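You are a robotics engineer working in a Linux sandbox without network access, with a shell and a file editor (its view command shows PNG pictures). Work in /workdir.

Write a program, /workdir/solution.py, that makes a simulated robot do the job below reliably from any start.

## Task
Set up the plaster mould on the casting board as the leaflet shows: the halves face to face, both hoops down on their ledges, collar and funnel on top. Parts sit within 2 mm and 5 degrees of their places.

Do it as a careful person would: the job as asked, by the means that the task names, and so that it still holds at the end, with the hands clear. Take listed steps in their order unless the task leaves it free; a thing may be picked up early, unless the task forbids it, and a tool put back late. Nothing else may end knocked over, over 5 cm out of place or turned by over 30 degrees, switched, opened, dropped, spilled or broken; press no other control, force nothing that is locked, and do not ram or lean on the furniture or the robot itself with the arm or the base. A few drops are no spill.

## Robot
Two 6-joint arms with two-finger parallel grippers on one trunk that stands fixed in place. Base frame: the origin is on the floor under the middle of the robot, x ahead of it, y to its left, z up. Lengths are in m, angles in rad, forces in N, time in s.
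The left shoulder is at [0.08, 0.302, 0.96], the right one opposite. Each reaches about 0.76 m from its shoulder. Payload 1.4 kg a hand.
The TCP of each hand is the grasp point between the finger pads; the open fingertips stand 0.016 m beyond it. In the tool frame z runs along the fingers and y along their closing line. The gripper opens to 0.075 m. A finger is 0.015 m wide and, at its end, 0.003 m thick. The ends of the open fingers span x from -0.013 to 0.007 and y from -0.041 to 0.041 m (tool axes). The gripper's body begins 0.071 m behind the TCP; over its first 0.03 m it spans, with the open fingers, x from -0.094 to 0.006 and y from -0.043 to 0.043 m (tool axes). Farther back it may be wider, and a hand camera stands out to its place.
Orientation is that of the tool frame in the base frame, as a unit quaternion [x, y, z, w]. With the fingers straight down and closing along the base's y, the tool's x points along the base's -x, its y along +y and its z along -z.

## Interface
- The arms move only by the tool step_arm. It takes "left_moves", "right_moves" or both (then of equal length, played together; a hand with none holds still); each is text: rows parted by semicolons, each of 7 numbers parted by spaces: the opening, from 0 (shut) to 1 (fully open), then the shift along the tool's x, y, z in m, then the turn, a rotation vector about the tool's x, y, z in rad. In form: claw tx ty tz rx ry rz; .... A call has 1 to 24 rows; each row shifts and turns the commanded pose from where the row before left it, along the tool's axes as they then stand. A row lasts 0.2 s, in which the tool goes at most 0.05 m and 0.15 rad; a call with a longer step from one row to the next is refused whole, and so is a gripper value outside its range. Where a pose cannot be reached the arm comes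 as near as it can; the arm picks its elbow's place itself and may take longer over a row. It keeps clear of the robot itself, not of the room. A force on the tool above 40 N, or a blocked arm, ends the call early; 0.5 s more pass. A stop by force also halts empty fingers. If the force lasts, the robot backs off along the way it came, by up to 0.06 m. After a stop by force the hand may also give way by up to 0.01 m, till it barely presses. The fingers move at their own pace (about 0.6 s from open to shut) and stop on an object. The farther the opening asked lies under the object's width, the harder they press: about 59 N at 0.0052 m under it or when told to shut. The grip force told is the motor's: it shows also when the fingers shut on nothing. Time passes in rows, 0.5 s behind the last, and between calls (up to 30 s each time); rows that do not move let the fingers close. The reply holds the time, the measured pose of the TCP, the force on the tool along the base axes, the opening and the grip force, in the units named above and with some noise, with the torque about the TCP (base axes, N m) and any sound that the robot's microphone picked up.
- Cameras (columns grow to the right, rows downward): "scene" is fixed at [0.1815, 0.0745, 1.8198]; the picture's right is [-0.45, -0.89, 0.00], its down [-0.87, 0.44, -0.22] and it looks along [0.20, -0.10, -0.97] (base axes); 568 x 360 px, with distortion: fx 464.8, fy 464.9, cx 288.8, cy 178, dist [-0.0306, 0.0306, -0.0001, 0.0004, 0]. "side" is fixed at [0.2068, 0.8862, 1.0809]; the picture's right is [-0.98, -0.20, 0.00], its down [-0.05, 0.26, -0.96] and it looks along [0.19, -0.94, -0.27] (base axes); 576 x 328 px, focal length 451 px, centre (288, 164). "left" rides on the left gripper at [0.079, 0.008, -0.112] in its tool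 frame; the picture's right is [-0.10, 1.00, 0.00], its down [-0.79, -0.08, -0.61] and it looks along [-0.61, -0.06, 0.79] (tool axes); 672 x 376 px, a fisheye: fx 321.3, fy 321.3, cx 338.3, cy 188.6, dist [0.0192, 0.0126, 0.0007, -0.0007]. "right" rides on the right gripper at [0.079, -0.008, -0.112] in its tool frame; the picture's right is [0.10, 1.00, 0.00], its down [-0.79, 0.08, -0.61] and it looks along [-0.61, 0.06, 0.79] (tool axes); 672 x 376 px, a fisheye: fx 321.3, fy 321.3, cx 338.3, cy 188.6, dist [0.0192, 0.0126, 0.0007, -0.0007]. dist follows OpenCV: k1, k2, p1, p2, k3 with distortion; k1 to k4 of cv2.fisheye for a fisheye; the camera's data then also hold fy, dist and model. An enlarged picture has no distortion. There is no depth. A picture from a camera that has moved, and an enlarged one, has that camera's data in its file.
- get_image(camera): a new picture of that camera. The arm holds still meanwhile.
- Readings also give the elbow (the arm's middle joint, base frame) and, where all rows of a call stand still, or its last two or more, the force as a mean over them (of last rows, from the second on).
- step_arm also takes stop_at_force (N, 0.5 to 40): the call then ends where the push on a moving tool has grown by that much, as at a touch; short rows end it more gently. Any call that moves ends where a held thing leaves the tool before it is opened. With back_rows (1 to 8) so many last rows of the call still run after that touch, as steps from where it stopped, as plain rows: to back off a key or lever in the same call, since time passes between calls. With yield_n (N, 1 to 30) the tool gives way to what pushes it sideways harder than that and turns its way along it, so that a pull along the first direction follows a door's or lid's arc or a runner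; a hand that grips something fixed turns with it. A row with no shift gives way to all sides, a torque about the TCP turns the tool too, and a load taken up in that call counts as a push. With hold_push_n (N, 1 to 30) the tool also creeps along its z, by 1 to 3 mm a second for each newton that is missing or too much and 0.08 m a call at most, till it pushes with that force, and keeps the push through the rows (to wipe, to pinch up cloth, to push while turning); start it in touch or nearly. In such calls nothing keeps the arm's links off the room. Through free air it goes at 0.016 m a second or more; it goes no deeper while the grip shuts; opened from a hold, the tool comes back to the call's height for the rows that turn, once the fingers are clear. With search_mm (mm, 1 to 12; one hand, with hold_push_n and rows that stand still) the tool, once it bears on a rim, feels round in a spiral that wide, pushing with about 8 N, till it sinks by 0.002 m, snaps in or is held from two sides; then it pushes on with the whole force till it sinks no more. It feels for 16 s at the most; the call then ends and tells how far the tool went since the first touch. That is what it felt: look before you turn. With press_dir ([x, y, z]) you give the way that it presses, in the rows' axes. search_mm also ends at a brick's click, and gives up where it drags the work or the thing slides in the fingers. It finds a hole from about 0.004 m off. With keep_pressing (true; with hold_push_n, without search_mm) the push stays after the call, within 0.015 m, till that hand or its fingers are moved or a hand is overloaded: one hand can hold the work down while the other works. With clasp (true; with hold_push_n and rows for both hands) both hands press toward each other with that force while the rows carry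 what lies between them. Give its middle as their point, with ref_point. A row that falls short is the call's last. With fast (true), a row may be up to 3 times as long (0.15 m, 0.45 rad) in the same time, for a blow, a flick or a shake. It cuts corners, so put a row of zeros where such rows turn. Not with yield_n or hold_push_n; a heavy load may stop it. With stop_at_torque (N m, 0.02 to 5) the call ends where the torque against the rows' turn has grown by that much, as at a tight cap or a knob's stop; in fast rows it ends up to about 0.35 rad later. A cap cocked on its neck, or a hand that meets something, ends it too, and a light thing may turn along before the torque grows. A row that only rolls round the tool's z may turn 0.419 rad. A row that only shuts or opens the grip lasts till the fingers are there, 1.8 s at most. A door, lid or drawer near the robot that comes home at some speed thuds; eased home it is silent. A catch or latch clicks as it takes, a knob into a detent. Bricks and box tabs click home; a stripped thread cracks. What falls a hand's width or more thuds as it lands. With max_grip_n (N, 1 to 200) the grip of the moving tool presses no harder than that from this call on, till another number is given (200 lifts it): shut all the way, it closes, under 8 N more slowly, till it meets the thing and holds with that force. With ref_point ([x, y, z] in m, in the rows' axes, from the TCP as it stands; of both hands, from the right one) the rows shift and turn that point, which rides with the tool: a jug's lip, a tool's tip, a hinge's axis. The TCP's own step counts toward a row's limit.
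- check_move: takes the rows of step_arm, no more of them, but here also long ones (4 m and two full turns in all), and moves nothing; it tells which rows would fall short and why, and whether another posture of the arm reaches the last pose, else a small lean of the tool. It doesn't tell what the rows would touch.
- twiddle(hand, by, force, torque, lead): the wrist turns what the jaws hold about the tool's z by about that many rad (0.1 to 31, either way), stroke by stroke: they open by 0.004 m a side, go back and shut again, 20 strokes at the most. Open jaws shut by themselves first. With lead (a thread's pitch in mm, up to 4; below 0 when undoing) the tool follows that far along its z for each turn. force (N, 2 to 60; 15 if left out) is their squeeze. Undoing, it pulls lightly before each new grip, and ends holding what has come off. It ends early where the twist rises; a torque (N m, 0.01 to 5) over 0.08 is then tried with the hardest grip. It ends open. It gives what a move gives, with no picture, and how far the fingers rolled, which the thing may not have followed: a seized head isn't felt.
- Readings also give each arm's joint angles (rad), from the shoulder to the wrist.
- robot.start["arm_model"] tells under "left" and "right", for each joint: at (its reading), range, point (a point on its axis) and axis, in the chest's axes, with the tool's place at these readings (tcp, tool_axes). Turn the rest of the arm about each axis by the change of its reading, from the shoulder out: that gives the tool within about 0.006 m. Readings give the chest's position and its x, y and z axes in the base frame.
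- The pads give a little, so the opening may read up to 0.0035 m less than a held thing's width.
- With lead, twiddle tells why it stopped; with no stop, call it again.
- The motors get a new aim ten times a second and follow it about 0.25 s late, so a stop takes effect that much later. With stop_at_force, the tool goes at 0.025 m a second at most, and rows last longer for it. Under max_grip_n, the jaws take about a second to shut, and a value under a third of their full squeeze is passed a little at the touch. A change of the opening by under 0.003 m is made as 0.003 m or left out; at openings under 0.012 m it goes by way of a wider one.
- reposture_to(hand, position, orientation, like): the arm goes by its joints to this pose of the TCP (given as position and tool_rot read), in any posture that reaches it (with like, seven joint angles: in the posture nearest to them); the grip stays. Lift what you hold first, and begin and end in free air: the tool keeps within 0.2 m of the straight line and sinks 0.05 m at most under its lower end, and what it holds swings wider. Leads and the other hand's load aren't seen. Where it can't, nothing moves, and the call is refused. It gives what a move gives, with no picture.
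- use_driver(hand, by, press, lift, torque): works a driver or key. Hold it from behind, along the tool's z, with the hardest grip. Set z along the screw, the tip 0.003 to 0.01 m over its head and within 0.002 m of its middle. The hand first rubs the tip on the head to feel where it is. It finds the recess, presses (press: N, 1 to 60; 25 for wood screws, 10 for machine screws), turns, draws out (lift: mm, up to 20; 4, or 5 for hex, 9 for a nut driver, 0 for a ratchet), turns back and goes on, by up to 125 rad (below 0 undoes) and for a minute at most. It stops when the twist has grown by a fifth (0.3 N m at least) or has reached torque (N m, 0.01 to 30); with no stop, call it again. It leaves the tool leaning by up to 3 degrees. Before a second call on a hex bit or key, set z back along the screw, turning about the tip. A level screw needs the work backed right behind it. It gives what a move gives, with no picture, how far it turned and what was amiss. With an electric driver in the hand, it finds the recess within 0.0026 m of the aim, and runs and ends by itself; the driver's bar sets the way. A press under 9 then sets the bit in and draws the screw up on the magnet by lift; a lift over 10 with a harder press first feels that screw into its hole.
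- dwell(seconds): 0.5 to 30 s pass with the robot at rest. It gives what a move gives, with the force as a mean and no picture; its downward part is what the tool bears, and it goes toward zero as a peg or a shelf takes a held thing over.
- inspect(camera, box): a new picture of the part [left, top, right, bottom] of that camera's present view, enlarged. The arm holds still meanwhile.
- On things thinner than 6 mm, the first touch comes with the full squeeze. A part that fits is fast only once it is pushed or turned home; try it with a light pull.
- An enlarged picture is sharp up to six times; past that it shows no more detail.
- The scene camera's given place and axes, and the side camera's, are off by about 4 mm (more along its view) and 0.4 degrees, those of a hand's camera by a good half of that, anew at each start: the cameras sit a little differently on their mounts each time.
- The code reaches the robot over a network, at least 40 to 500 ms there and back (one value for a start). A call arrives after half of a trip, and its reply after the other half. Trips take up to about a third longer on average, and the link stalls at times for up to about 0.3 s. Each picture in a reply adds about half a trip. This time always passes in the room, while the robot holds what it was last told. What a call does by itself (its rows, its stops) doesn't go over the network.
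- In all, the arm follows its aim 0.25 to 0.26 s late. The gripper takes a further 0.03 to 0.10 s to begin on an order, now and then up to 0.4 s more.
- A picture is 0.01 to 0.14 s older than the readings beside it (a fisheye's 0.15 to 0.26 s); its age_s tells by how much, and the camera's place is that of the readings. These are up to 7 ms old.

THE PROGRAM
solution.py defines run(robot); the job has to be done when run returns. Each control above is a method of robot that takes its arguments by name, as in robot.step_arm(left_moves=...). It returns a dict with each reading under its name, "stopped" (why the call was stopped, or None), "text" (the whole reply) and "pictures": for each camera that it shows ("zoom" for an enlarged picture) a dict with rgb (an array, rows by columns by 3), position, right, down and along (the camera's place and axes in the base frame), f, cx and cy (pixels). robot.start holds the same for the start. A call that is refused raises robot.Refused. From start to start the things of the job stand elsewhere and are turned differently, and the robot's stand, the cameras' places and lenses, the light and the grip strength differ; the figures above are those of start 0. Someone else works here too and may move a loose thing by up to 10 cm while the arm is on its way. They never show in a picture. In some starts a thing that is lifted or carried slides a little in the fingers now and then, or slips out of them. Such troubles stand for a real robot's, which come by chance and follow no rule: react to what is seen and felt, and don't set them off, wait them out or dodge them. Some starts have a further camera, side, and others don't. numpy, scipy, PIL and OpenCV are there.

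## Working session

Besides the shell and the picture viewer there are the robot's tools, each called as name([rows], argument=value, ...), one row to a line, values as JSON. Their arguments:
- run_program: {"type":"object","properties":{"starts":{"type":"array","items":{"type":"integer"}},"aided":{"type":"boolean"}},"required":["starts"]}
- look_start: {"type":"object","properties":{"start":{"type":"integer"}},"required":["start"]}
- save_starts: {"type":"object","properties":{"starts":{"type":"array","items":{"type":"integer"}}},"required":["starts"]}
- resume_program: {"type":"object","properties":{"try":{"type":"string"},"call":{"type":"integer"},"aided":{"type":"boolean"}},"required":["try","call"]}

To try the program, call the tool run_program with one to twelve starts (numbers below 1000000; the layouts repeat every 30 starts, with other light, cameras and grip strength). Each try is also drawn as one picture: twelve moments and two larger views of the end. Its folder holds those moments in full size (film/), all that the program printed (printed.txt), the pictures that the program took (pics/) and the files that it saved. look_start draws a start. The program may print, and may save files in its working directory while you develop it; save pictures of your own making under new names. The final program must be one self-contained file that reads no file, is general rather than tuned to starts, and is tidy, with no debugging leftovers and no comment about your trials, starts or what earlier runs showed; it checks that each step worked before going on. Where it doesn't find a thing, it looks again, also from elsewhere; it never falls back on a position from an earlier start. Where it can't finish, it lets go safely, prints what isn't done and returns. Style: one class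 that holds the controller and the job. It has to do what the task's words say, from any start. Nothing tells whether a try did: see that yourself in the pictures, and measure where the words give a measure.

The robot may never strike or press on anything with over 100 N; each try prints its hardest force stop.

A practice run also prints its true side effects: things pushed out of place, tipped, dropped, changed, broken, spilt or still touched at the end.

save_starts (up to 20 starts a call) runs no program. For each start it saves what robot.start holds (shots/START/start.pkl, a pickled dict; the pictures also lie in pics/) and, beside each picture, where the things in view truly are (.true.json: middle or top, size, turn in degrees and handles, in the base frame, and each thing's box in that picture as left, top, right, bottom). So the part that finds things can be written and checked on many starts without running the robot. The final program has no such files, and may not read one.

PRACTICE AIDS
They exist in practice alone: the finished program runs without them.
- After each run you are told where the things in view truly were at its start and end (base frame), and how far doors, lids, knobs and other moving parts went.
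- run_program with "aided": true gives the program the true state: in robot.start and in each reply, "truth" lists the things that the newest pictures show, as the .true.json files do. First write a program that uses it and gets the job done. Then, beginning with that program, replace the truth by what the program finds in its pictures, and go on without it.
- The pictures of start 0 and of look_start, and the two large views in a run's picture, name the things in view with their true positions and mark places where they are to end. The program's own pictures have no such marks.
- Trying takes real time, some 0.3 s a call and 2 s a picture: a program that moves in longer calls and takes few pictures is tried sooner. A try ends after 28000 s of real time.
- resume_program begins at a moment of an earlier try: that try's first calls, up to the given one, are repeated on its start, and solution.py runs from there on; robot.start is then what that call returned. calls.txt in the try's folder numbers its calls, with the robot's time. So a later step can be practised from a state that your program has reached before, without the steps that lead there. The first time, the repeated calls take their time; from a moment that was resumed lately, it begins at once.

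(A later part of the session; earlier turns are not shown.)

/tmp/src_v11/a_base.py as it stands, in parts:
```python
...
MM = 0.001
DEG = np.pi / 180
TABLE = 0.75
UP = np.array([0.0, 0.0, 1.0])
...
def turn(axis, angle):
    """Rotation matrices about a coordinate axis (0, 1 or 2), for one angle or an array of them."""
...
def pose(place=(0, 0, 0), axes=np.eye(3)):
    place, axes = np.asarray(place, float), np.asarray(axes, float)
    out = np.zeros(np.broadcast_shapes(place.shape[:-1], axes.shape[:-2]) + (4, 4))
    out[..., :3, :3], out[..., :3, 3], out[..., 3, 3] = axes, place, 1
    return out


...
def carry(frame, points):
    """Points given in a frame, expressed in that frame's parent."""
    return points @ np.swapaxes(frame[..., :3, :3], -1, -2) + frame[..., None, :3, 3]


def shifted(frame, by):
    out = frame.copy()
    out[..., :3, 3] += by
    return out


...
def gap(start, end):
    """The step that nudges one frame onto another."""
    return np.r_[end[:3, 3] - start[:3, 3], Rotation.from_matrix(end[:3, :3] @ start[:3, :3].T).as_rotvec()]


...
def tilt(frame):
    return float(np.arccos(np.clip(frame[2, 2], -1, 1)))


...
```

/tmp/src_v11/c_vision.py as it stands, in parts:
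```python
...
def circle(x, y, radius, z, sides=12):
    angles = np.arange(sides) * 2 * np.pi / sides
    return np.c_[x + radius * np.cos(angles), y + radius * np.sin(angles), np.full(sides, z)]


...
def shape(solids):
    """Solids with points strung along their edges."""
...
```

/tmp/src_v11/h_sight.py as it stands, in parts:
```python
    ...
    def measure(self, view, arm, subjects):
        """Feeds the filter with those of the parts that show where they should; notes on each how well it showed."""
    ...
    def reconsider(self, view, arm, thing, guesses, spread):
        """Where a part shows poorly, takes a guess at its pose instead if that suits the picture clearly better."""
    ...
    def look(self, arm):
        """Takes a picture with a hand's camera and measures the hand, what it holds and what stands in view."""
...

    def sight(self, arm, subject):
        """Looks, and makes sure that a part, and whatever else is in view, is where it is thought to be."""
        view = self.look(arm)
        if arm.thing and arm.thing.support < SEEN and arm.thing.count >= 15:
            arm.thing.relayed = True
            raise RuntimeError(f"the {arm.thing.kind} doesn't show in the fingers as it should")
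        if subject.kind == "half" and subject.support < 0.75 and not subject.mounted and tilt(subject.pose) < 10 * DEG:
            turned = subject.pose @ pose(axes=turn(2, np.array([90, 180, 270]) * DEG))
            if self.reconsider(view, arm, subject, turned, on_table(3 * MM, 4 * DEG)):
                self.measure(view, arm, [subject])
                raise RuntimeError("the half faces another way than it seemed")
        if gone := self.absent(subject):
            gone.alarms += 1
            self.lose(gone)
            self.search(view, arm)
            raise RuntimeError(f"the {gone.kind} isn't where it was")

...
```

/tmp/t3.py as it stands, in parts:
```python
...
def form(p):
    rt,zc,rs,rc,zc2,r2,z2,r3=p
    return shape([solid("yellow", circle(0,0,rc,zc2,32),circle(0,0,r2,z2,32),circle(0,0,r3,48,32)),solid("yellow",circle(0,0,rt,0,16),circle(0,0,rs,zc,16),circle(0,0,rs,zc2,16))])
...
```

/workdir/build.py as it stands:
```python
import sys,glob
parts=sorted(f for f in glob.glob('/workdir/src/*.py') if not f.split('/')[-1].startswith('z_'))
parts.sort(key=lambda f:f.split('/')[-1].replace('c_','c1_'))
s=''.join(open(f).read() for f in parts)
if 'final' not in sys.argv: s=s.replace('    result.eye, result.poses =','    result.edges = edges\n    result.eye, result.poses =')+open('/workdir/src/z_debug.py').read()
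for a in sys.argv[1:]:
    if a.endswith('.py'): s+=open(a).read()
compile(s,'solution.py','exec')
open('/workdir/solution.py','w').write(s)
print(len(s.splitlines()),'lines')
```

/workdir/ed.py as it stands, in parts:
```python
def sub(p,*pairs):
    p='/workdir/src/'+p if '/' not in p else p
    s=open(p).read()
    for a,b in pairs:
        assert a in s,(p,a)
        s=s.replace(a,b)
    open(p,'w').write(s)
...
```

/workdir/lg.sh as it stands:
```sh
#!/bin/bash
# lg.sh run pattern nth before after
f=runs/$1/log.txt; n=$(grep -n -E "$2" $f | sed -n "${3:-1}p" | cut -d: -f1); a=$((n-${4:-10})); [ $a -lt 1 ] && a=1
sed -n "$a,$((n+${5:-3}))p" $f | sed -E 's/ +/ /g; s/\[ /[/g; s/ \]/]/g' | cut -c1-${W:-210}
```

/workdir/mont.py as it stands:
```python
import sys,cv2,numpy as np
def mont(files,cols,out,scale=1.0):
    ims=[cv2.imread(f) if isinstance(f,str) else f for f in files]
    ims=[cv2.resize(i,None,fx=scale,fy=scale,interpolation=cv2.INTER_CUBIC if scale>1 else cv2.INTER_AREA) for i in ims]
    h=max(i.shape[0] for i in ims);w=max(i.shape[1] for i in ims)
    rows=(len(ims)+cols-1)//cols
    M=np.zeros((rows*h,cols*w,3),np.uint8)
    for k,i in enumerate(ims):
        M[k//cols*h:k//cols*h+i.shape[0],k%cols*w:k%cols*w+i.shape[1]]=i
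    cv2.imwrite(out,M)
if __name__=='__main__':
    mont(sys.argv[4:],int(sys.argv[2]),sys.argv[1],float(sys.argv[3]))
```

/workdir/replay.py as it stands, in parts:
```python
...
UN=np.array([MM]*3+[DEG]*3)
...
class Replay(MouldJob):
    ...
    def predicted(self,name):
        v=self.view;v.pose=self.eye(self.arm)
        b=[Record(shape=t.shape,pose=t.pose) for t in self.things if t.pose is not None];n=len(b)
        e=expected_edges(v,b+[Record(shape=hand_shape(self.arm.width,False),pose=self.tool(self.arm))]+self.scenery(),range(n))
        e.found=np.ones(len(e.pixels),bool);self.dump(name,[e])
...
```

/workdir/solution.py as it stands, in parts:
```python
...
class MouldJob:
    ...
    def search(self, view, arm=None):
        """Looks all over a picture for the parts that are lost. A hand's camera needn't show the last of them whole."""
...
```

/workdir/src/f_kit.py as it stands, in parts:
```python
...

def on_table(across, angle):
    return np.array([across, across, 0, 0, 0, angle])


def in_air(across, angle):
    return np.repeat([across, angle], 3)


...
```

```bash
cd /workdir && cat exp/drop.py; for r in runs/*_start34; do echo $r; grep -h -i -E "DROPP|drop" $r/printed.txt $r/log.txt 2>/dev/null | head -3; done; echo; for r in runs/0[3-5]*; do [ -f $r/log.txt ] && awk -v r=$r '/PLAN/{k=$0} /PLACE|SET DOWN/{p=$0} /left the tool/&&/TROUBLE/{getline n; sub(/.*PLAN /,"",k); split(k,a," "); sub(/.*tool /,"",n); print r, a[1], a[2], n}' $r/log.txt; done | cut -c6-120
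```

```text
class Clumsy(Debug):
    dropped = ()

    def pick(self, arm, thing, grip):
        super().pick(arm, thing, grip)
        if thing.kind in ("half", "funnel") and thing.kind not in self.dropped:
            self.dropped += (thing.kind,)
            rng = np.random.default_rng(int(self.robot.start["pictures"]["scene"]["rgb"].sum()))
            kind, thing.kind = thing.kind, "half"
            spots = self.free_spots(thing, np.eye(4))
            thing.kind = kind
            room = clearance(spots[:, None, :3, 3] + 0.01 * UP, 0, self.surroundings(), 0.2)
            inner = clearance((spots[:, None, :3, 3] + circle(0, 0, 0.1, -0.01, 8))[..., None, :], 0, [self.table]).max(1) < 0
            spots = spots[(room > 0.085) & inner & (spots[:, 0, 3] < 0.5)]
            spots = spots[np.argsort(np.linalg.norm(spots[:, :3, 3] - thing.pose[:3, 3], axis=1))[:200]]
            for _ in range(3000):
                goal = spots[rng.integers(len(spots))] @ pose(0.06 * UP, turn(1, rng.choice([-1, 1]) * 0.7)) @ pose(-0.04 * UP) @ inverse(thing.in_hand)
                if self.reach_costs(arm, goal) < 5 and clearance(carry(goal, hand_points(0.075))[None], HAND.radii, self.surroundings() + [TABLE_LEVEL, TRUNK])[0] > 0.015:
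                    break
            else:
                return print("no drop")
            self.travel(arm, self.joints_for(arm, goal))
            arm.thing = None
            self.work_jaws(arm, FULL_OPENING)
            self.rise(arm, 0.06)
            self.work_jaws(arm, 0.0)
            arm.thing = thing
            raise RuntimeError("deliberate drop")


def run(robot):
    job = Clumsy(robot)
    try:
        job.run()
    except Exception:
        print(traceback.format_exc())
runs/014_start34
runs/024_start34
half dropped from 0.105 tilt 1.3
funnel dropped from 0.068 tilt 0.8

030_start72 collar left [[0.457, -0.064, 0.804], [0.234, -0.514, 1.076]]
030_start77 half right [[0.234, 0.502, 1.069], [0.389, -0.076, 0.888]]
030_start80 collar right [[0.229, 0.512, 1.071], [0.54, -0.034, 0.887]]
033_start108 foot left [[0.551, 0.401, 0.832], [0.227, -0.512, 1.076]]
033_start112 half right [[0.201, 0.504, 1.071], [0.594, -0.118, 0.872]]
035_start98 half right [[0.252, 0.514, 1.062], [0.54, -0.141, 0.868]]
038_start101 collar right [[0.215, 0.516, 1.07], [0.31, -0.247, 0.805]]
038_start105 foot left [[0.345, 0.208, 0.803], [0.229, -0.51, 1.073]]
038_start105 half right [[0.225, 0.514, 1.07], [0.39, -0.313, 0.858]]
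039_start109 half right [[0.229, 0.507, 1.071], [0.644, -0.269, 0.862]]
040_start122 foot left [[0.371, 0.091, 0.802], [0.234, -0.518, 1.069]]
040_start127 foot left [[0.518, 0.207, 0.83], [0.227, -0.515, 1.073]]
040_start132 half right [[0.215, 0.512, 1.073], [0.606, -0.167, 0.865]]
042_start135 half right [[0.222, 0.513, 1.065], [0.404, -0.041, 0.891]]
048_start138 foot left [[0.514, 0.43, 0.848], [0.224, -0.52, 1.075]]
049_start147 half right [[0.213, 0.52, 1.072], [0.382, -0.131, 0.883]]
049_start151 foot left [[0.334, 0.204, 0.805], [0.229, -0.513, 1.07]]
049_start154 half right [[0.229, 0.513, 1.073], [0.581, -0.148, 0.863]]
049_start154 collar right [[0.242, 0.514, 1.07], [0.341, 0.075, 0.799]]
049_start156 collar right [[0.234, 0.514, 1.068], [0.501, -0.169, 0.803]]
051_start151 foot left [[0.261, 0.186, 0.816], [0.233, -0.513, 1.072]]
052_start158 half left [[0.407, -0.057, 0.921], [0.211, -0.51, 1.071]]
052_start160 half right [[0.239, 0.508, 1.066], [0.306, -0.015, 0.858]]
054_start176 collar left [[0.409, -0.186, 0.813], [0.216, -0.514, 1.071]]
055_start187 foot left [[0.524, 0.318, 0.806], [0.227, -0.513, 1.071]]
055_start188 half left [[0.379, -0.052, 0.863], [0.198, -0.514, 1.074]]
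```

```bash
cd /workdir && python3 build.py
```

```text
2126 lines
```

run_program(starts=[211])

```text
start 211: the program ran to its end; ended at 737 s after 462 calls; force stops 0; side effects: none; picture: runs/059_start211/film.png
truly, at the start (base frame, m): casting board middle [0.475, 0.056, 0.763], turned -44.0 degrees; plaster mould foot middle [0.217, 0.155, 0.763], turned 121.0 degrees; plaster mould half middle [0.34, 0.026, 0.793], turned 122.0 degrees; plaster mould half middle [0.631, 0.071, 0.793], turned -151.0 degrees; blue mould hoop middle [0.354, 0.161, 0.757], turned -37.0 degrees; red mould hoop middle [0.45, 0.232, 0.757], turned 27.0 degrees; plaster mould collar middle [0.576, -0.155, 0.76], turned 70.0 degrees; yellow funnel middle [0.456, -0.08, 0.781], turned -37.0 degrees; funnel holder middle [0.456, -0.08, 0.76], turned -37.0 degrees; plaster mould leaflet middle [0.668, 0.285, 0.883], turned -42.0 degrees
truly, at the end (base frame, m): casting board middle [0.475, 0.056, 0.763], turned -44.0 degrees; plaster mould foot middle [0.475, 0.056, 0.783], turned 135.0 degrees; plaster mould half middle [0.492, 0.04, 0.833], turned -45.0 degrees; plaster mould half middle [0.457, 0.073, 0.833], turned 135.0 degrees; blue mould hoop middle [0.474, 0.057, 0.815], turned -45.0 degrees; red mould hoop middle [0.475, 0.057, 0.849], turned -45.0 degrees; plaster mould collar middle [0.474, 0.056, 0.88], turned -45.0 degrees; yellow funnel middle [0.475, 0.056, 0.9], turned -24.0 degrees; brass thumb nut middle [0.179, 0.556, 0.757], turned 135.0 degrees; brass thumb nut middle [0.221, 0.599, 0.757], turned 135.0 degrees; short frame rail middle [0.111, 0.667, 0.757], turned -135.0 degrees; short frame rail middle [0.066, 0.712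, 0.757], turned 45.0 degrees; unfired bud vase middle [0.488, 0.686, 0.788], turned -45.0 degrees; long frame rail middle [0.151, 0.815, 0.757], turned 135.0 degrees
Trouble: the left arm stopped short: stopped in row 9 (left hand): the held thing left the tool; the commanded pose is now the measured one.
Trouble: the half isn't where it was.
Trouble: the half isn't where it was.
Trouble: the half isn't where it was.
Trouble: the half isn't where it was.
The mould is set up.
```

```bash
cd /workdir && grep -E "TROUBLE|PLAN|SURVEY|adopt|SET DOWN|SEATED|\^\^\^" runs/059_start211/log.txt | sed -E 's/ +/ /g' | cut -c1-170; W=190 ./lg.sh 059_start211 "isn't where" 1 8 40 | grep -E "look|TROUBLE|likel"
```

```text
[ 9.7] SURVEY 9 easel (array([0.6 , 0.21]), -43) clutter [[0.07, 0.37]]
[ 9.7] PLAN foot left cost 14.7 lean -12 width 58 grip [-21.66 0. 21.83] spot (array([0.38, 0.3 ]), 120) 1.3s
[ 31.2] PLAN foot left cost 14.7 lean -12 width 58 grip [-21.66 0. 21.83] spot (array([0.3 , 0.28]), 120) 1.3s
[ 51.5] SET DOWN foot [0.325, 0.275] 30
[ 69.9] PLAN foot left cost 1.1 lean 12 width 58 grip [-1.66 0. 21.83] spot None 0.2s
[ 122.8] SEATED foot
[ 122.8] PLAN half left cost 3.7 lean 18 width 46 grip [-0.53 -0. 73.61] spot None 0.5s
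[ 149.7] TROUBLE the left arm stopped short: stopped in row 9 (left hand): the held thing left the tool; the commanded pose is now the measured one 
[ 149.7] ^^^ widths [0.0029, 0.0749] tool [[0.445, 0.064, 0.907], [0.227, -0.516, 1.074]]
[ 160.5] adopt board [0.475, 0.052] 136 tilt 0 rest [0. 0. 1.]
[ 160.5] adopt blue [0.355, 0.156] 143 tilt 0 rest [0. 0. 1.]
[ 160.5] adopt red [0.45, 0.226] 27 tilt 0 rest [0. 0. 1.]
[ 160.5] adopt half [0.631, 0.068] -150 tilt 0 rest [0. 0. 1.]
[ 160.5] adopt half [0.34, 0.071] 163 tilt 0 rest [-1. 0. -0.1]
[ 160.5] adopt funnel [0.456, -0.083] 9 tilt 0 rest [0. 0. 1.]
[ 160.5] adopt collar [0.577, -0.158] 70 tilt 0 rest [0. 0. 1.]
[ 160.5] SURVEY 36 easel (array([0.6 , 0.21]), -42) clutter [[0.07, 0.33]]
[ 160.5] PLAN half left cost 8.8 lean 54 width 46 grip [ 3.47 -0. 70.7 ] spot None 0.4s
[ 220.4] SEATED half
[ 220.4] PLAN half left cost 27.9 lean 17 width 52 grip [-15.83 0. 39.66] spot (array([0.39, 0.26]), -75) 2.6s
[ 229.1] TROUBLE the half isn't where it was 
[ 229.1] ^^^ widths [0.0738, 0.0749] tool [[0.345, 0.067, 0.844], [0.226, -0.516, 1.074]]
[ 244.8] adopt board [0.476, 0.052] 135 tilt 0 rest [0. 0. 1.]
[ 244.8] adopt blue [0.355, 0.156] 143 tilt 0 rest [0. 0. 1.]
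[ 244.8] adopt red [0.45, 0.226] 27 tilt 0 rest [0. 0. 1.]
[ 244.8] adopt half [0.34, 0.071] 163 tilt 0 rest [-1. 0. -0.1]
[ 244.8] adopt funnel [0.457, -0.084] 3 tilt 0 rest [0. 0. 1.]
[ 244.8] adopt collar [0.577, -0.158] 70 tilt 0 rest [0. 0. 1.]
[ 244.8] SURVEY 49 easel (array([0.6 , 0.21]), -43) clutter [[0.07, 0.33]]
[ 244.8] PLAN half left cost 29.9 lean 17 width 52 grip [-15.83 0. 39.66] spot (array([0.39, 0.26]), -75) 2.8s
[ 259.3] TROUBLE the half isn't where it was 
[ 259.3] ^^^ widths [0.0738, 0.0749] tool [[0.341, 0.069, 0.842], [0.226, -0.516, 1.074]]
[ 274.9] adopt board [0.476, 0.052] 135 tilt 0 rest [0. 0. 1.]
[ 274.9] adopt blue [0.355, 0.156] 143 tilt 0 rest [0. 0. 1.]
[ 274.9] adopt red [0.45, 0.226] 27 tilt 0 rest [0. 0. 1.]
[ 274.9] adopt half [0.34, 0.071] 163 tilt 0 rest [-1. 0. -0.1]
[ 274.9] adopt funnel [0.457, -0.084] 12 tilt 0 rest [0. 0. 1.]
[ 274.9] adopt collar [0.577, -0.158] 70 tilt 0 rest [0. 0. 1.]
[ 274.9] SURVEY 54 easel (array([0.6 , 0.21]), -42) clutter [[0.07, 0.33]]
[ 274.9] PLAN half left cost 31.9 lean 17 width 52 grip [-15.83 0. 39.66] spot (array([0.35, 0.26]), -90) 3.4s
[ 290.0] TROUBLE the half isn't where it was 
[ 290.0] ^^^ widths [0.0738, 0.0749] tool [[0.34, 0.07, 0.842], [0.226, -0.517, 1.074]]
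[ 305.6] adopt board [0.476, 0.052] 135 tilt 0 rest [0. 0. 1.]
[ 305.6] adopt blue [0.355, 0.156] 143 tilt 0 rest [0. 0. 1.]
[ 305.6] adopt red [0.45, 0.226] 27 tilt 0 rest [0. 0. 1.]
[ 305.6] adopt half [0.34, 0.071] 162 tilt 0 rest [-1. 0. -0.1]
[ 305.6] adopt funnel [0.457, -0.084] 5 tilt 0 rest [0. 0. 1.]
[ 305.6] adopt collar [0.577, -0.158] 70 tilt 0 rest [0. 0. 1.]
[ 305.6] SURVEY 59 easel (array([0.6 , 0.21]), -42) clutter [[0.07, 0.33]]
[ 305.6] PLAN half right cost 32.7 lean 29 width 52 grip [-15.31 0. 41.25] spot (array([0.24, 0.14]), 105) 3.7s
[ 322.6] adopt half [0.345, 0.066] 159 tilt 11 rest [-1. 0. -0.1]
[ 322.6] TROUBLE the half isn't where it was 
[ 322.6] ^^^ widths [0.0738, 0.0749] tool [[0.226, 0.505, 1.071], [0.337, 0.058, 0.867]]
[ 331.3] PLAN half right cost 29.6 lean 11 width 52 grip [-15.13 0. 34.37] spot (array([0.25, 0.19]), -120) 3.4s
[ 363.1] SET DOWN half [0.253, 0.188] -120
[ 385.6] PLAN half left cost 9.3 lean -35 width 46 grip [ 0.07 0. 73. ] spot None 0.0s
[ 449.9] SEATED half
[ 449.9] PLAN blue left cost 1.1 lean 12 width 59 grip [ 1.66 -0. 20.83] spot None 0.3s
[ 517.8] SEATED blue
[ 517.8] PLAN red left cost 1.1 lean 18 width 53 grip [-2.47 0. 20.61] spot None 0.2s
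[ 567.4] SEATED red
[ 567.4] PLAN collar right cost 14.2 lean 24 width 46 grip [-3.25 0. 21.31] spot (array([0.38, 0.13]), 45) 0.9s
[ 603.4] SET DOWN collar [0.375, 0.125] 45
[ 625.9] PLAN collar left cost 1.1 lean 18 width 46 grip [-2.47 0. 21.61] spot None 0.2s
[ 682.8] SEATED collar
[ 682.8] PLAN funnel left cost 1.5 lean 24 width 52 grip [-2.3 2.3 49.31] spot None 0.3s
[ 729.3] SEATED funnel
[215.0] look#43 1.3s tool [0.04 0.02 -0.38 0.02 0.01 -0.01] doubt 0.5 board:204/0.85 foot:35/0.78 half*:257/0.90 collar:32/0.91 funnel:72/0.94 slid [-0.19 0. 0.1 -0.01 -0.22 -0.02]
[220.4] look#44 1.0s tool [0.58 -0.27 0.9 -0.08 -0.14 0.] doubt 0.8 board:63/0.71 half:241/0.96 collar:27/0.90 funnel:78/0.92
[220.4] likeliest half merit 225 guess [0]
[229.1] look#45 1.2s tool [-0.55 0.17 -0.57 0.07 0.12 -0.01] doubt 0.6 board:130/0.83 foot:55/0.93 half:257/0.16 half:230/0.98 blue:393/0.99 red:66/0.77 collar:35/0.89
[229.1] TROUBLE the half isn't where it was 
[259.3] look#50 1.1s tool [-0.47 0.26 -0.33 0.13 0.04 -0.02] doubt 0.7 board:124/0.83 foot:55/0.94 half:253/0.15 half:237/0.98 blue:417/0.99 red:77/0.93 collar:36/0.85
[259.3] TROUBLE the half isn't where it was 
[290.0] look#55 1.1s tool [-0.51 -0.2 -0.38 0.04 0.06 -0.01] doubt 0.7 board:122/0.82 foot:55/0.94 half:254/0.17 half:236/0.98 blue:418/0.99 red:81/0.95 collar:36/0.87
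[290.0] TROUBLE the half isn't where it was 
[322.6] look#60 1.4s tool [8.82 -19.12 -1.42 -4.72 2.95 1.41] doubt 1.4 board:146/0.81 foot:69/0.94 half:257/0.32 half:176/0.98 blue:358/0.99 red:96/0.95 collar:35/0.87 funnel:33/0.89
[322.6] TROUBLE the half isn't where it was 
```

```bash
cd /workdir && python3 build.py && python3 - <<'E'
import glob,cv2
from mont import mont
from replay import *
fs=sorted(glob.glob('runs/059_start211/pics/*_zoom.png'),key=lambda f:int(f.split('/')[-1].split('_')[0]))
j=Replay('059_start211',45); j.fallen={'half'}; j.predicted('/tmp/p45.png')
j=Replay('059_start211',61); j.fallen={'half'}; j.predicted('/tmp/p61.png')
ims=[cv2.imread(f) for f in (fs[46],fs[47],'/tmp/p45.png','/tmp/p61.png')]
ims=[cv2.resize(i,None,fx=620/max(i.shape),fy=620/max(i.shape),interpolation=cv2.INTER_AREA) for i in ims]
mont(ims,2,'tmp.png')
E
```

```text
2126 lines
```

View /workdir/tmp.png

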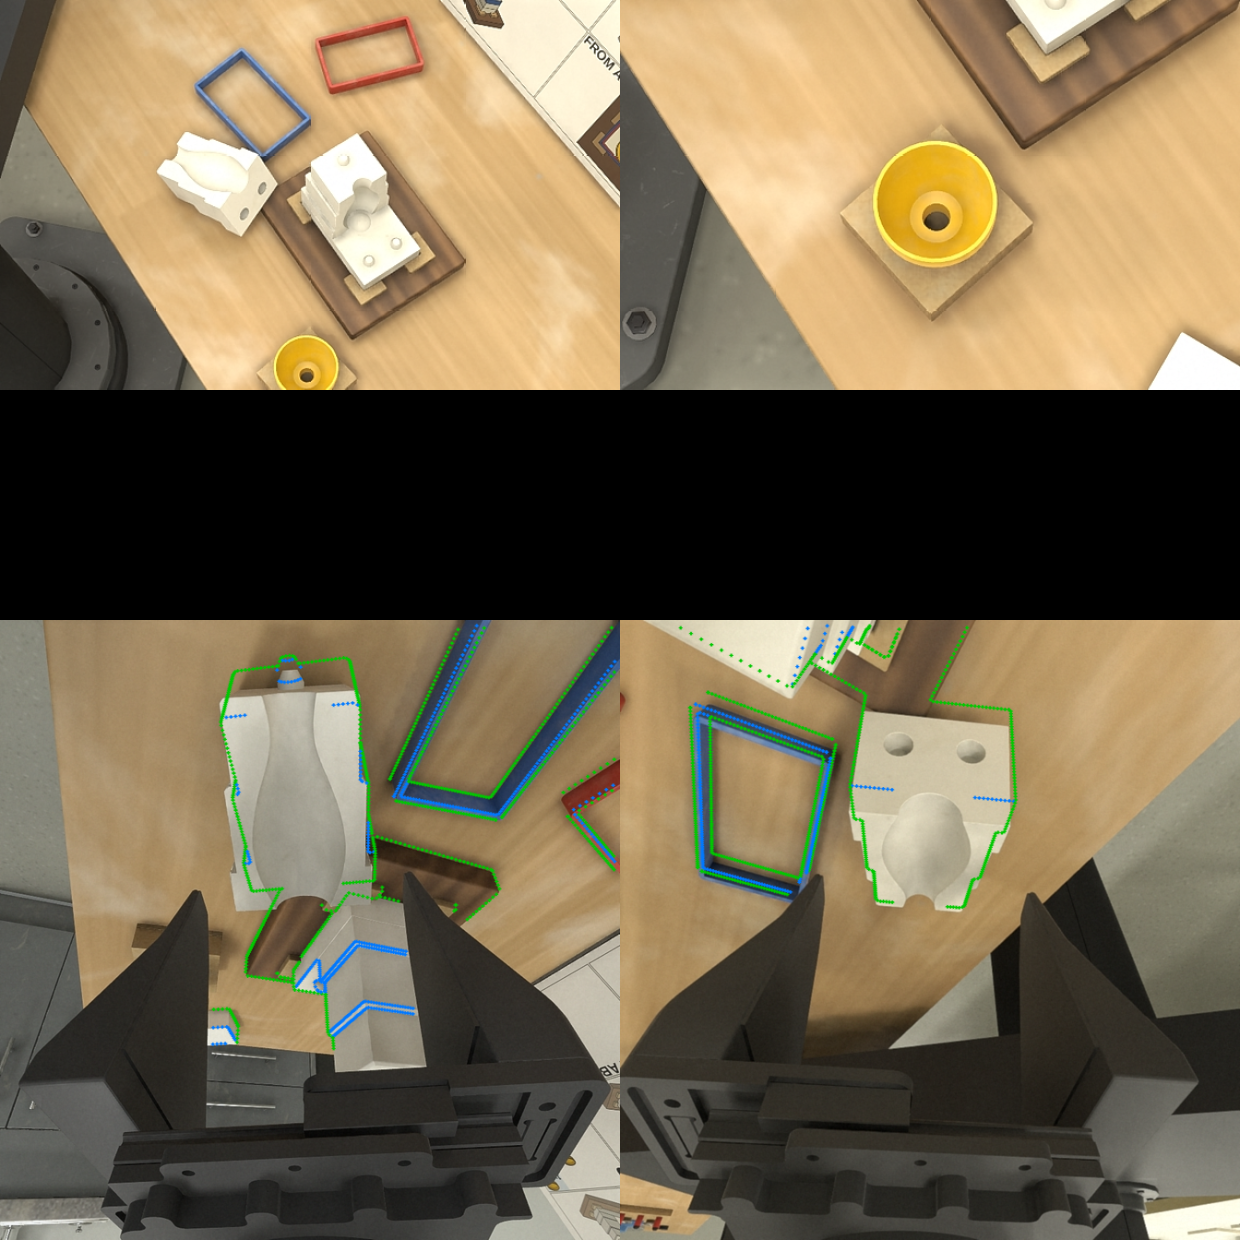

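```bash
cd /workdir && cat > t_prop.py <<'E'
from replay import *
def propped(form, frame, ang):
    middle = carry(frame, form.middle[None])[0]
    frames = pose(middle, Rotation.from_rotvec(circle(0, 0, ang * DEG, 0, 8)).as_matrix()) @ pose(-middle) @ frame
    return shifted(frames, np.outer(TABLE - carry(frames, form.corners)[..., 2].min(1), UP))
run,kind=sys.argv[1:3]
for n in sys.argv[3:]:
  for ang in (10,15):
    j=Replay(run,int(n));j.fallen={kind};a=j.arm;v=j.look(a)
    th=[t for t in j.things if t.kind==kind and not t.mounted and t.pose is not None][0];P=th.pose.copy();s0=th.support;t0=time.time()
    g=propped(th.shape,th.pose,ang)
    ok=j.reconsider(v,a,th,g,in_air(3*MM,4*DEG))
    if ok: j.measure(v,a,[th])
    print(n,ang,'before %.2f'%s0,ok,'after %.2f'%th.support,gap(P,th.pose)/UN,'low %.1f'%((carry(th.pose,th.shape.corners)[:,2].min()-TABLE)/MM),'%.1fs'%(time.time()-t0))
E
OMP_NUM_THREADS=1 python3 t_prop.py 059_start211 half 45 50 55 60 61; grep -E "look#|TROUBLE|adopt foot" runs/050_start151/log.txt runs/051_start151/log.txt | sed -E 's/tool \[[^]]*\]//; s/ +/ /g' | cut -c6-130 | grep -E "foot|TROUBLE" | head -24
```

```text
45 10 before 0.16 True after 0.97 [ -3.28  -3.52  20.49  -5.65 -16.12  -3.3 ] low 0.6 0.5s
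45 15 before 0.16 True after 0.97 [ -3.4   -3.44  20.73  -5.51 -16.32  -3.27] low 0.6 0.5s
50 10 before 0.15 True after 0.97 [ -2.75  -3.87  21.02  -5.25 -15.9   -3.36] low 0.7 0.5s
50 15 before 0.15 True after 0.98 [ -2.87  -3.86  21.25  -5.32 -16.06  -3.36] low 0.8 0.5s
55 10 before 0.17 True after 0.97 [ -2.82  -3.97  21.01  -5.38 -15.9   -3.45] low 0.7 0.5s
55 15 before 0.17 True after 0.97 [ -2.94  -3.95  21.25  -5.38 -16.06  -3.45] low 0.8 0.6s
60 10 before 0.32 True after 0.96 [ -3.48  -3.04  21.9   -5.62 -15.95  -3.2 ] low 1.5 0.6s
60 15 before 0.32 True after 0.97 [ -3.71  -2.86  22.17  -5.67 -16.01  -3.22] low 1.6 0.6s
61 10 before 0.99 False after 0.99 [0. 0. 0. 0. 0. 0.] low 0.6 0.0s
61 15 before 0.99 False after 0.99 [0. 0. 0. 0. 0. 0.] low 0.6 0.0s
050_start151/log.txt:[ 40.2] look#10 1.2s doubt 2.9 board:72/0.95 foot:102/0.97 half:210/0.95 blue:294/0.99 red:82/0.96
050_start151/log.txt:[ 44.6] look#11 1.1s doubt 2.4 foot:255/0.96 half:20/0.83 blue:164/0.97
050_start151/log.txt:[ 49.9] look#12 1.0s doubt 2.3 foot:213/0.96 half:22/0.84 blue:325/0.99
050_start151/log.txt:[ 53.1] look#13 0.9s doubt 2.3 foot:223/0.95 blue:157/0.97
050_start151/log.txt:[ 59.9] look#14 1.0s doubt 2.3 foot:222/0.94 blue:113/0.96
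050_start151/log.txt:[ 66.1] look#15 1.2s doubt 2.3 foot*:178/0.93 blue:294/0.98 slid [ 0.14 -0.15 0.03 -0.14 0.11 -0.34]
050_start151/log.txt:[ 72.0] look#16 2.0s doubt 2.2 foot*:177/0.91 blue:163/0.96 red:158/0.98 slid [-1.41 -0.05 2.02 0.21 -3.
050_start151/log.txt:[ 85.4] look#17 1.0s doubt 1.9 foot:213/0.98 blue:58/0.95 red:311/0.99
050_start151/log.txt:[ 89.2] look#18 1.1s doubt 2.0 board:63/0.94 foot:293/0.96 blue:147/0.98 red:166/0.94
050_start151/log.txt:[ 92.4] look#19 1.0s doubt 1.9 foot:280/0.94 blue:92/0.95 red:301/0.93
050_start151/log.txt:[ 99.1] look#20 1.0s doubt 1.9 foot:300/0.95 blue:35/0.92 red:187/0.97
050_start151/log.txt:[ 105.5] look#21 1.3s doubt 1.9 board:40/0.93 foot*:257/0.94 blue:102/0.96 red:99/0.80 slid [-0. -0.06 -
050_start151/log.txt:[ 111.2] look#22 1.4s doubt 0.4 board:245/0.96 foot*:263/0.94 half:125/0.95 half:81/0.47 collar:49/0.92 
050_start151/log.txt:[ 118.0] look#23 1.5s doubt 0.3 board:274/0.96 foot*:256/0.92 half:85/0.94 half:34/0.62 funnel:56/0.91 s
050_start151/log.txt:[ 122.8] look#24 1.3s doubt 0.3 board:275/0.96 foot*:256/0.92 half:84/0.94 half:36/0.62 funnel:59/0.92 s
050_start151/log.txt:[ 127.6] look#25 1.3s doubt 0.3 board:246/0.95 foot*:255/0.92 half:99/0.95 half:24/0.48 collar:19/0.77 f
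050_start151/log.txt:[ 134.2] look#26 1.5s doubt 0.3 board:265/0.96 foot*:260/0.93 half:82/0.95 half:21/0.27 funnel:74/0.93 s
050_start151/log.txt:[ 139.1] look#27 1.6s doubt 0.3 board:277/0.95 foot*:259/0.94 half:152/0.96 half:17/0.28 funnel:47/0.89 
050_start151/log.txt:[ 144.2] look#28 1.2s doubt 0.4 board:366/0.95 foot:271/0.93 half:101/0.94 half:84/0.61 collar:67/0.91 f
050_start151/log.txt:[ 151.7] look#29 1.4s doubt 0.7 board:117/0.97 foot:128/0.93 half:241/0.00 collar:31/0.74 funnel:65/0.91
050_start151/log.txt:[ 151.7] TROUBLE the half isn't where it was 
050_start151/log.txt:[ 185.6] look#38 1.2s doubt 1.1 board:116/0.96 foot:101/0.94 half:408/0.98 blue:463/0.98 funnel:45/0.90
050_start151/log.txt:[ 188.9] look#39 1.1s doubt 1.0 board:56/0.93 foot:67/0.94 half:407/0.98 blue:493/0.96
050_start151/log.txt:[ 195.5] look#40 1.4s doubt 1.0 board:41/0.93 foot:41/0.91 half:410/0.96 blue:404/0.85
```

```bash
cd /workdir && python3 - <<'E'
from ed import *
sub('h_sight.py', ('''        if subject.kind == "half" and subject.support < 0.75 and not subject.mounted and tilt(subject.pose) < 10 * DEG:
            turned = subject.pose @ pose(axes=turn(2, np.array([90, 180, 270]) * DEG))
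            if self.reconsider(view, arm, subject, turned, on_table(3 * MM, 4 * DEG)):
                self.measure(view, arm, [subject])
                raise RuntimeError("the half faces another way than it seemed")
''','''        for guesses, spread in self.alternatives(subject) if subject.support < 0.75 and not subject.mounted else ():
            if self.reconsider(view, arm, subject, guesses, spread):
                self.measure(view, arm, [subject])
                raise RuntimeError(f"the {subject.kind} lies otherwise than it seemed")
'''),
('''    def sight(self, arm, subject):
''','''    def alternatives(self, thing):
        """Other poses for a loose part, and their spread: a half may face another way, a fallen part be propped up."""
        if thing.kind == "half" and tilt(thing.pose) < 10 * DEG:
            yield thing.pose @ pose(axes=turn(2, np.array([90, 180, 270]) * DEG)), on_table(3 * MM, 4 * DEG)
        if thing.kind in self.fallen:
            yield propped(thing.shape, thing.pose), in_air(3 * MM, 4 * DEG)

    def sight(self, arm, subject):
'''))
sub('f_kit.py', ('''def on_table(across, angle):
''','''def propped(form, frame):
    """The poses of a part that lies about like this on the table, but with one side up on something."""
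    middle = carry(frame, form.middle[None])[0]
    frames = pose(middle, Rotation.from_rotvec(circle(0, 0, 13 * DEG, 0, 8)).as_matrix()) @ pose(-middle) @ frame
    return shifted(frames, np.outer(TABLE - carry(frames, form.corners)[..., 2].min(1), UP))


def on_table(across, angle):
'''))
E
echo 'FALLEN = ["half"]' > exp/fallen.py; python3 build.py exp/resume.py exp/fallen.py; grep -n -E " 1(49|5[0-9]|60)\.[0-9] s" runs/059_start211/calls.txt | cut -d: -f2 | tr '\n' ';'
```

```text
2155 lines
107 149.7 s step_arm;108 151.4 s step_arm;109 153.7 s step_arm;110 157.2 s step_arm;111 160.5 s step_arm;112 160.6 s inspect;
```

resume_program(try="059_start211", call=111)

```text
start 211: the program ran to its end; ended at 702 s after 362 calls; force stops 0; side effects: none; picture: runs/060_start211/film.png
truly, at the start (base frame, m): casting board middle [0.475, 0.056, 0.763], turned -44.0 degrees; plaster mould foot middle [0.217, 0.155, 0.763], turned 121.0 degrees; plaster mould half middle [0.34, 0.026, 0.793], turned 122.0 degrees; plaster mould half middle [0.631, 0.071, 0.793], turned -151.0 degrees; blue mould hoop middle [0.354, 0.161, 0.757], turned -37.0 degrees; red mould hoop middle [0.45, 0.232, 0.757], turned 27.0 degrees; plaster mould collar middle [0.576, -0.155, 0.76], turned 70.0 degrees; yellow funnel middle [0.456, -0.08, 0.781], turned -37.0 degrees; funnel holder middle [0.456, -0.08, 0.76], turned -37.0 degrees; plaster mould leaflet middle [0.668, 0.285, 0.883], turned -42.0 degrees
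truly, at the end (base frame, m): casting board middle [0.475, 0.056, 0.763], turned -44.0 degrees; plaster mould foot middle [0.475, 0.056, 0.783], turned 135.0 degrees; plaster mould half middle [0.492, 0.04, 0.833], turned -45.0 degrees; plaster mould half middle [0.458, 0.073, 0.833], turned 136.0 degrees; blue mould hoop middle [0.475, 0.057, 0.815], turned -44.0 degrees; red mould hoop middle [0.475, 0.056, 0.849], turned -45.0 degrees; plaster mould collar middle [0.475, 0.056, 0.88], turned -44.0 degrees; yellow funnel middle [0.475, 0.056, 0.9], turned -21.0 degrees; brass thumb nut middle [0.179, 0.556, 0.757], turned 135.0 degrees; brass thumb nut middle [0.221, 0.599, 0.757], turned 135.0 degrees; short frame rail middle [0.111, 0.667, 0.757], turned -135.0 degrees; short frame rail middle [0.066, 0.712, 0.757], turned 45.0 degrees; unfired bud vase middle [0.488, 0.686, 0.788], turned -45.0 degrees; long frame rail middle [0.151, 0.815, 0.757], turned 135.0 degrees
Trouble: the half lies otherwise than it seemed.
The mould is set up.
```

```bash
cd /workdir && cat > tidy.py <<'E'
import ast, re, collections
src=open('solution.py').read(); t=ast.parse(src)
print('long lines',[i+1 for i,l in enumerate(src.splitlines()) if len(l)>120], 'trailing ws',[i+1 for i,l in enumerate(src.splitlines()) if l!=l.rstrip()])
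print('classes',[n.name for n in ast.walk(t) if isinstance(n,ast.ClassDef)])
loads=collections.Counter(); attrs=collections.Counter()
for n in ast.walk(t):
    if isinstance(n,ast.Name) and isinstance(n.ctx,ast.Load): loads[n.id]+=1
    if isinstance(n,ast.Attribute) and isinstance(n.ctx,ast.Load): attrs[n.attr]+=1
top=[]
for n in t.body:
    if isinstance(n,ast.FunctionDef): top.append(n.name)
    elif isinstance(n,ast.Assign): top+=[x.id for g in n.targets for x in ast.walk(g) if isinstance(x,ast.Name)]
    elif isinstance(n,(ast.Import,ast.ImportFrom)): top+=[(a.asname or a.name) for a in n.names]
print('unused top',[x for x in top if not loads[x]], 'dups',[x for x,c in collections.Counter(top).items() if c>1])
cls=[n for n in t.body if isinstance(n,ast.ClassDef)][0]
print('unused methods',[m.name for m in cls.body if isinstance(m,ast.FunctionDef) and not attrs[m.name]])
print([ (i+1,l.strip()[:40]) for i,l in enumerate(src.splitlines()) if re.search(r'open\(|truth|debug|TODO|trial|pickle|imwrite|print\(|start \d|earlier run',l)])
E
python3 build.py final && python3 tidy.py && cp solution.py /tmp/solution_final_b.py && md5sum solution.py && rm -rf /tmp/src_v12 && cp -r src /tmp/src_v12
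```

```text
1972 lines
long lines [] trailing ws []
classes ['MouldJob']
unused top ['run'] dups []
unused methods ['__init__']
[(1949, 'print(f"Trouble: {trouble}.")'), (1968, 'print("Not set up: " + ", ".join(self.un')]
c8f77040cb1c0111c64abb55315c9207  solution.py
```

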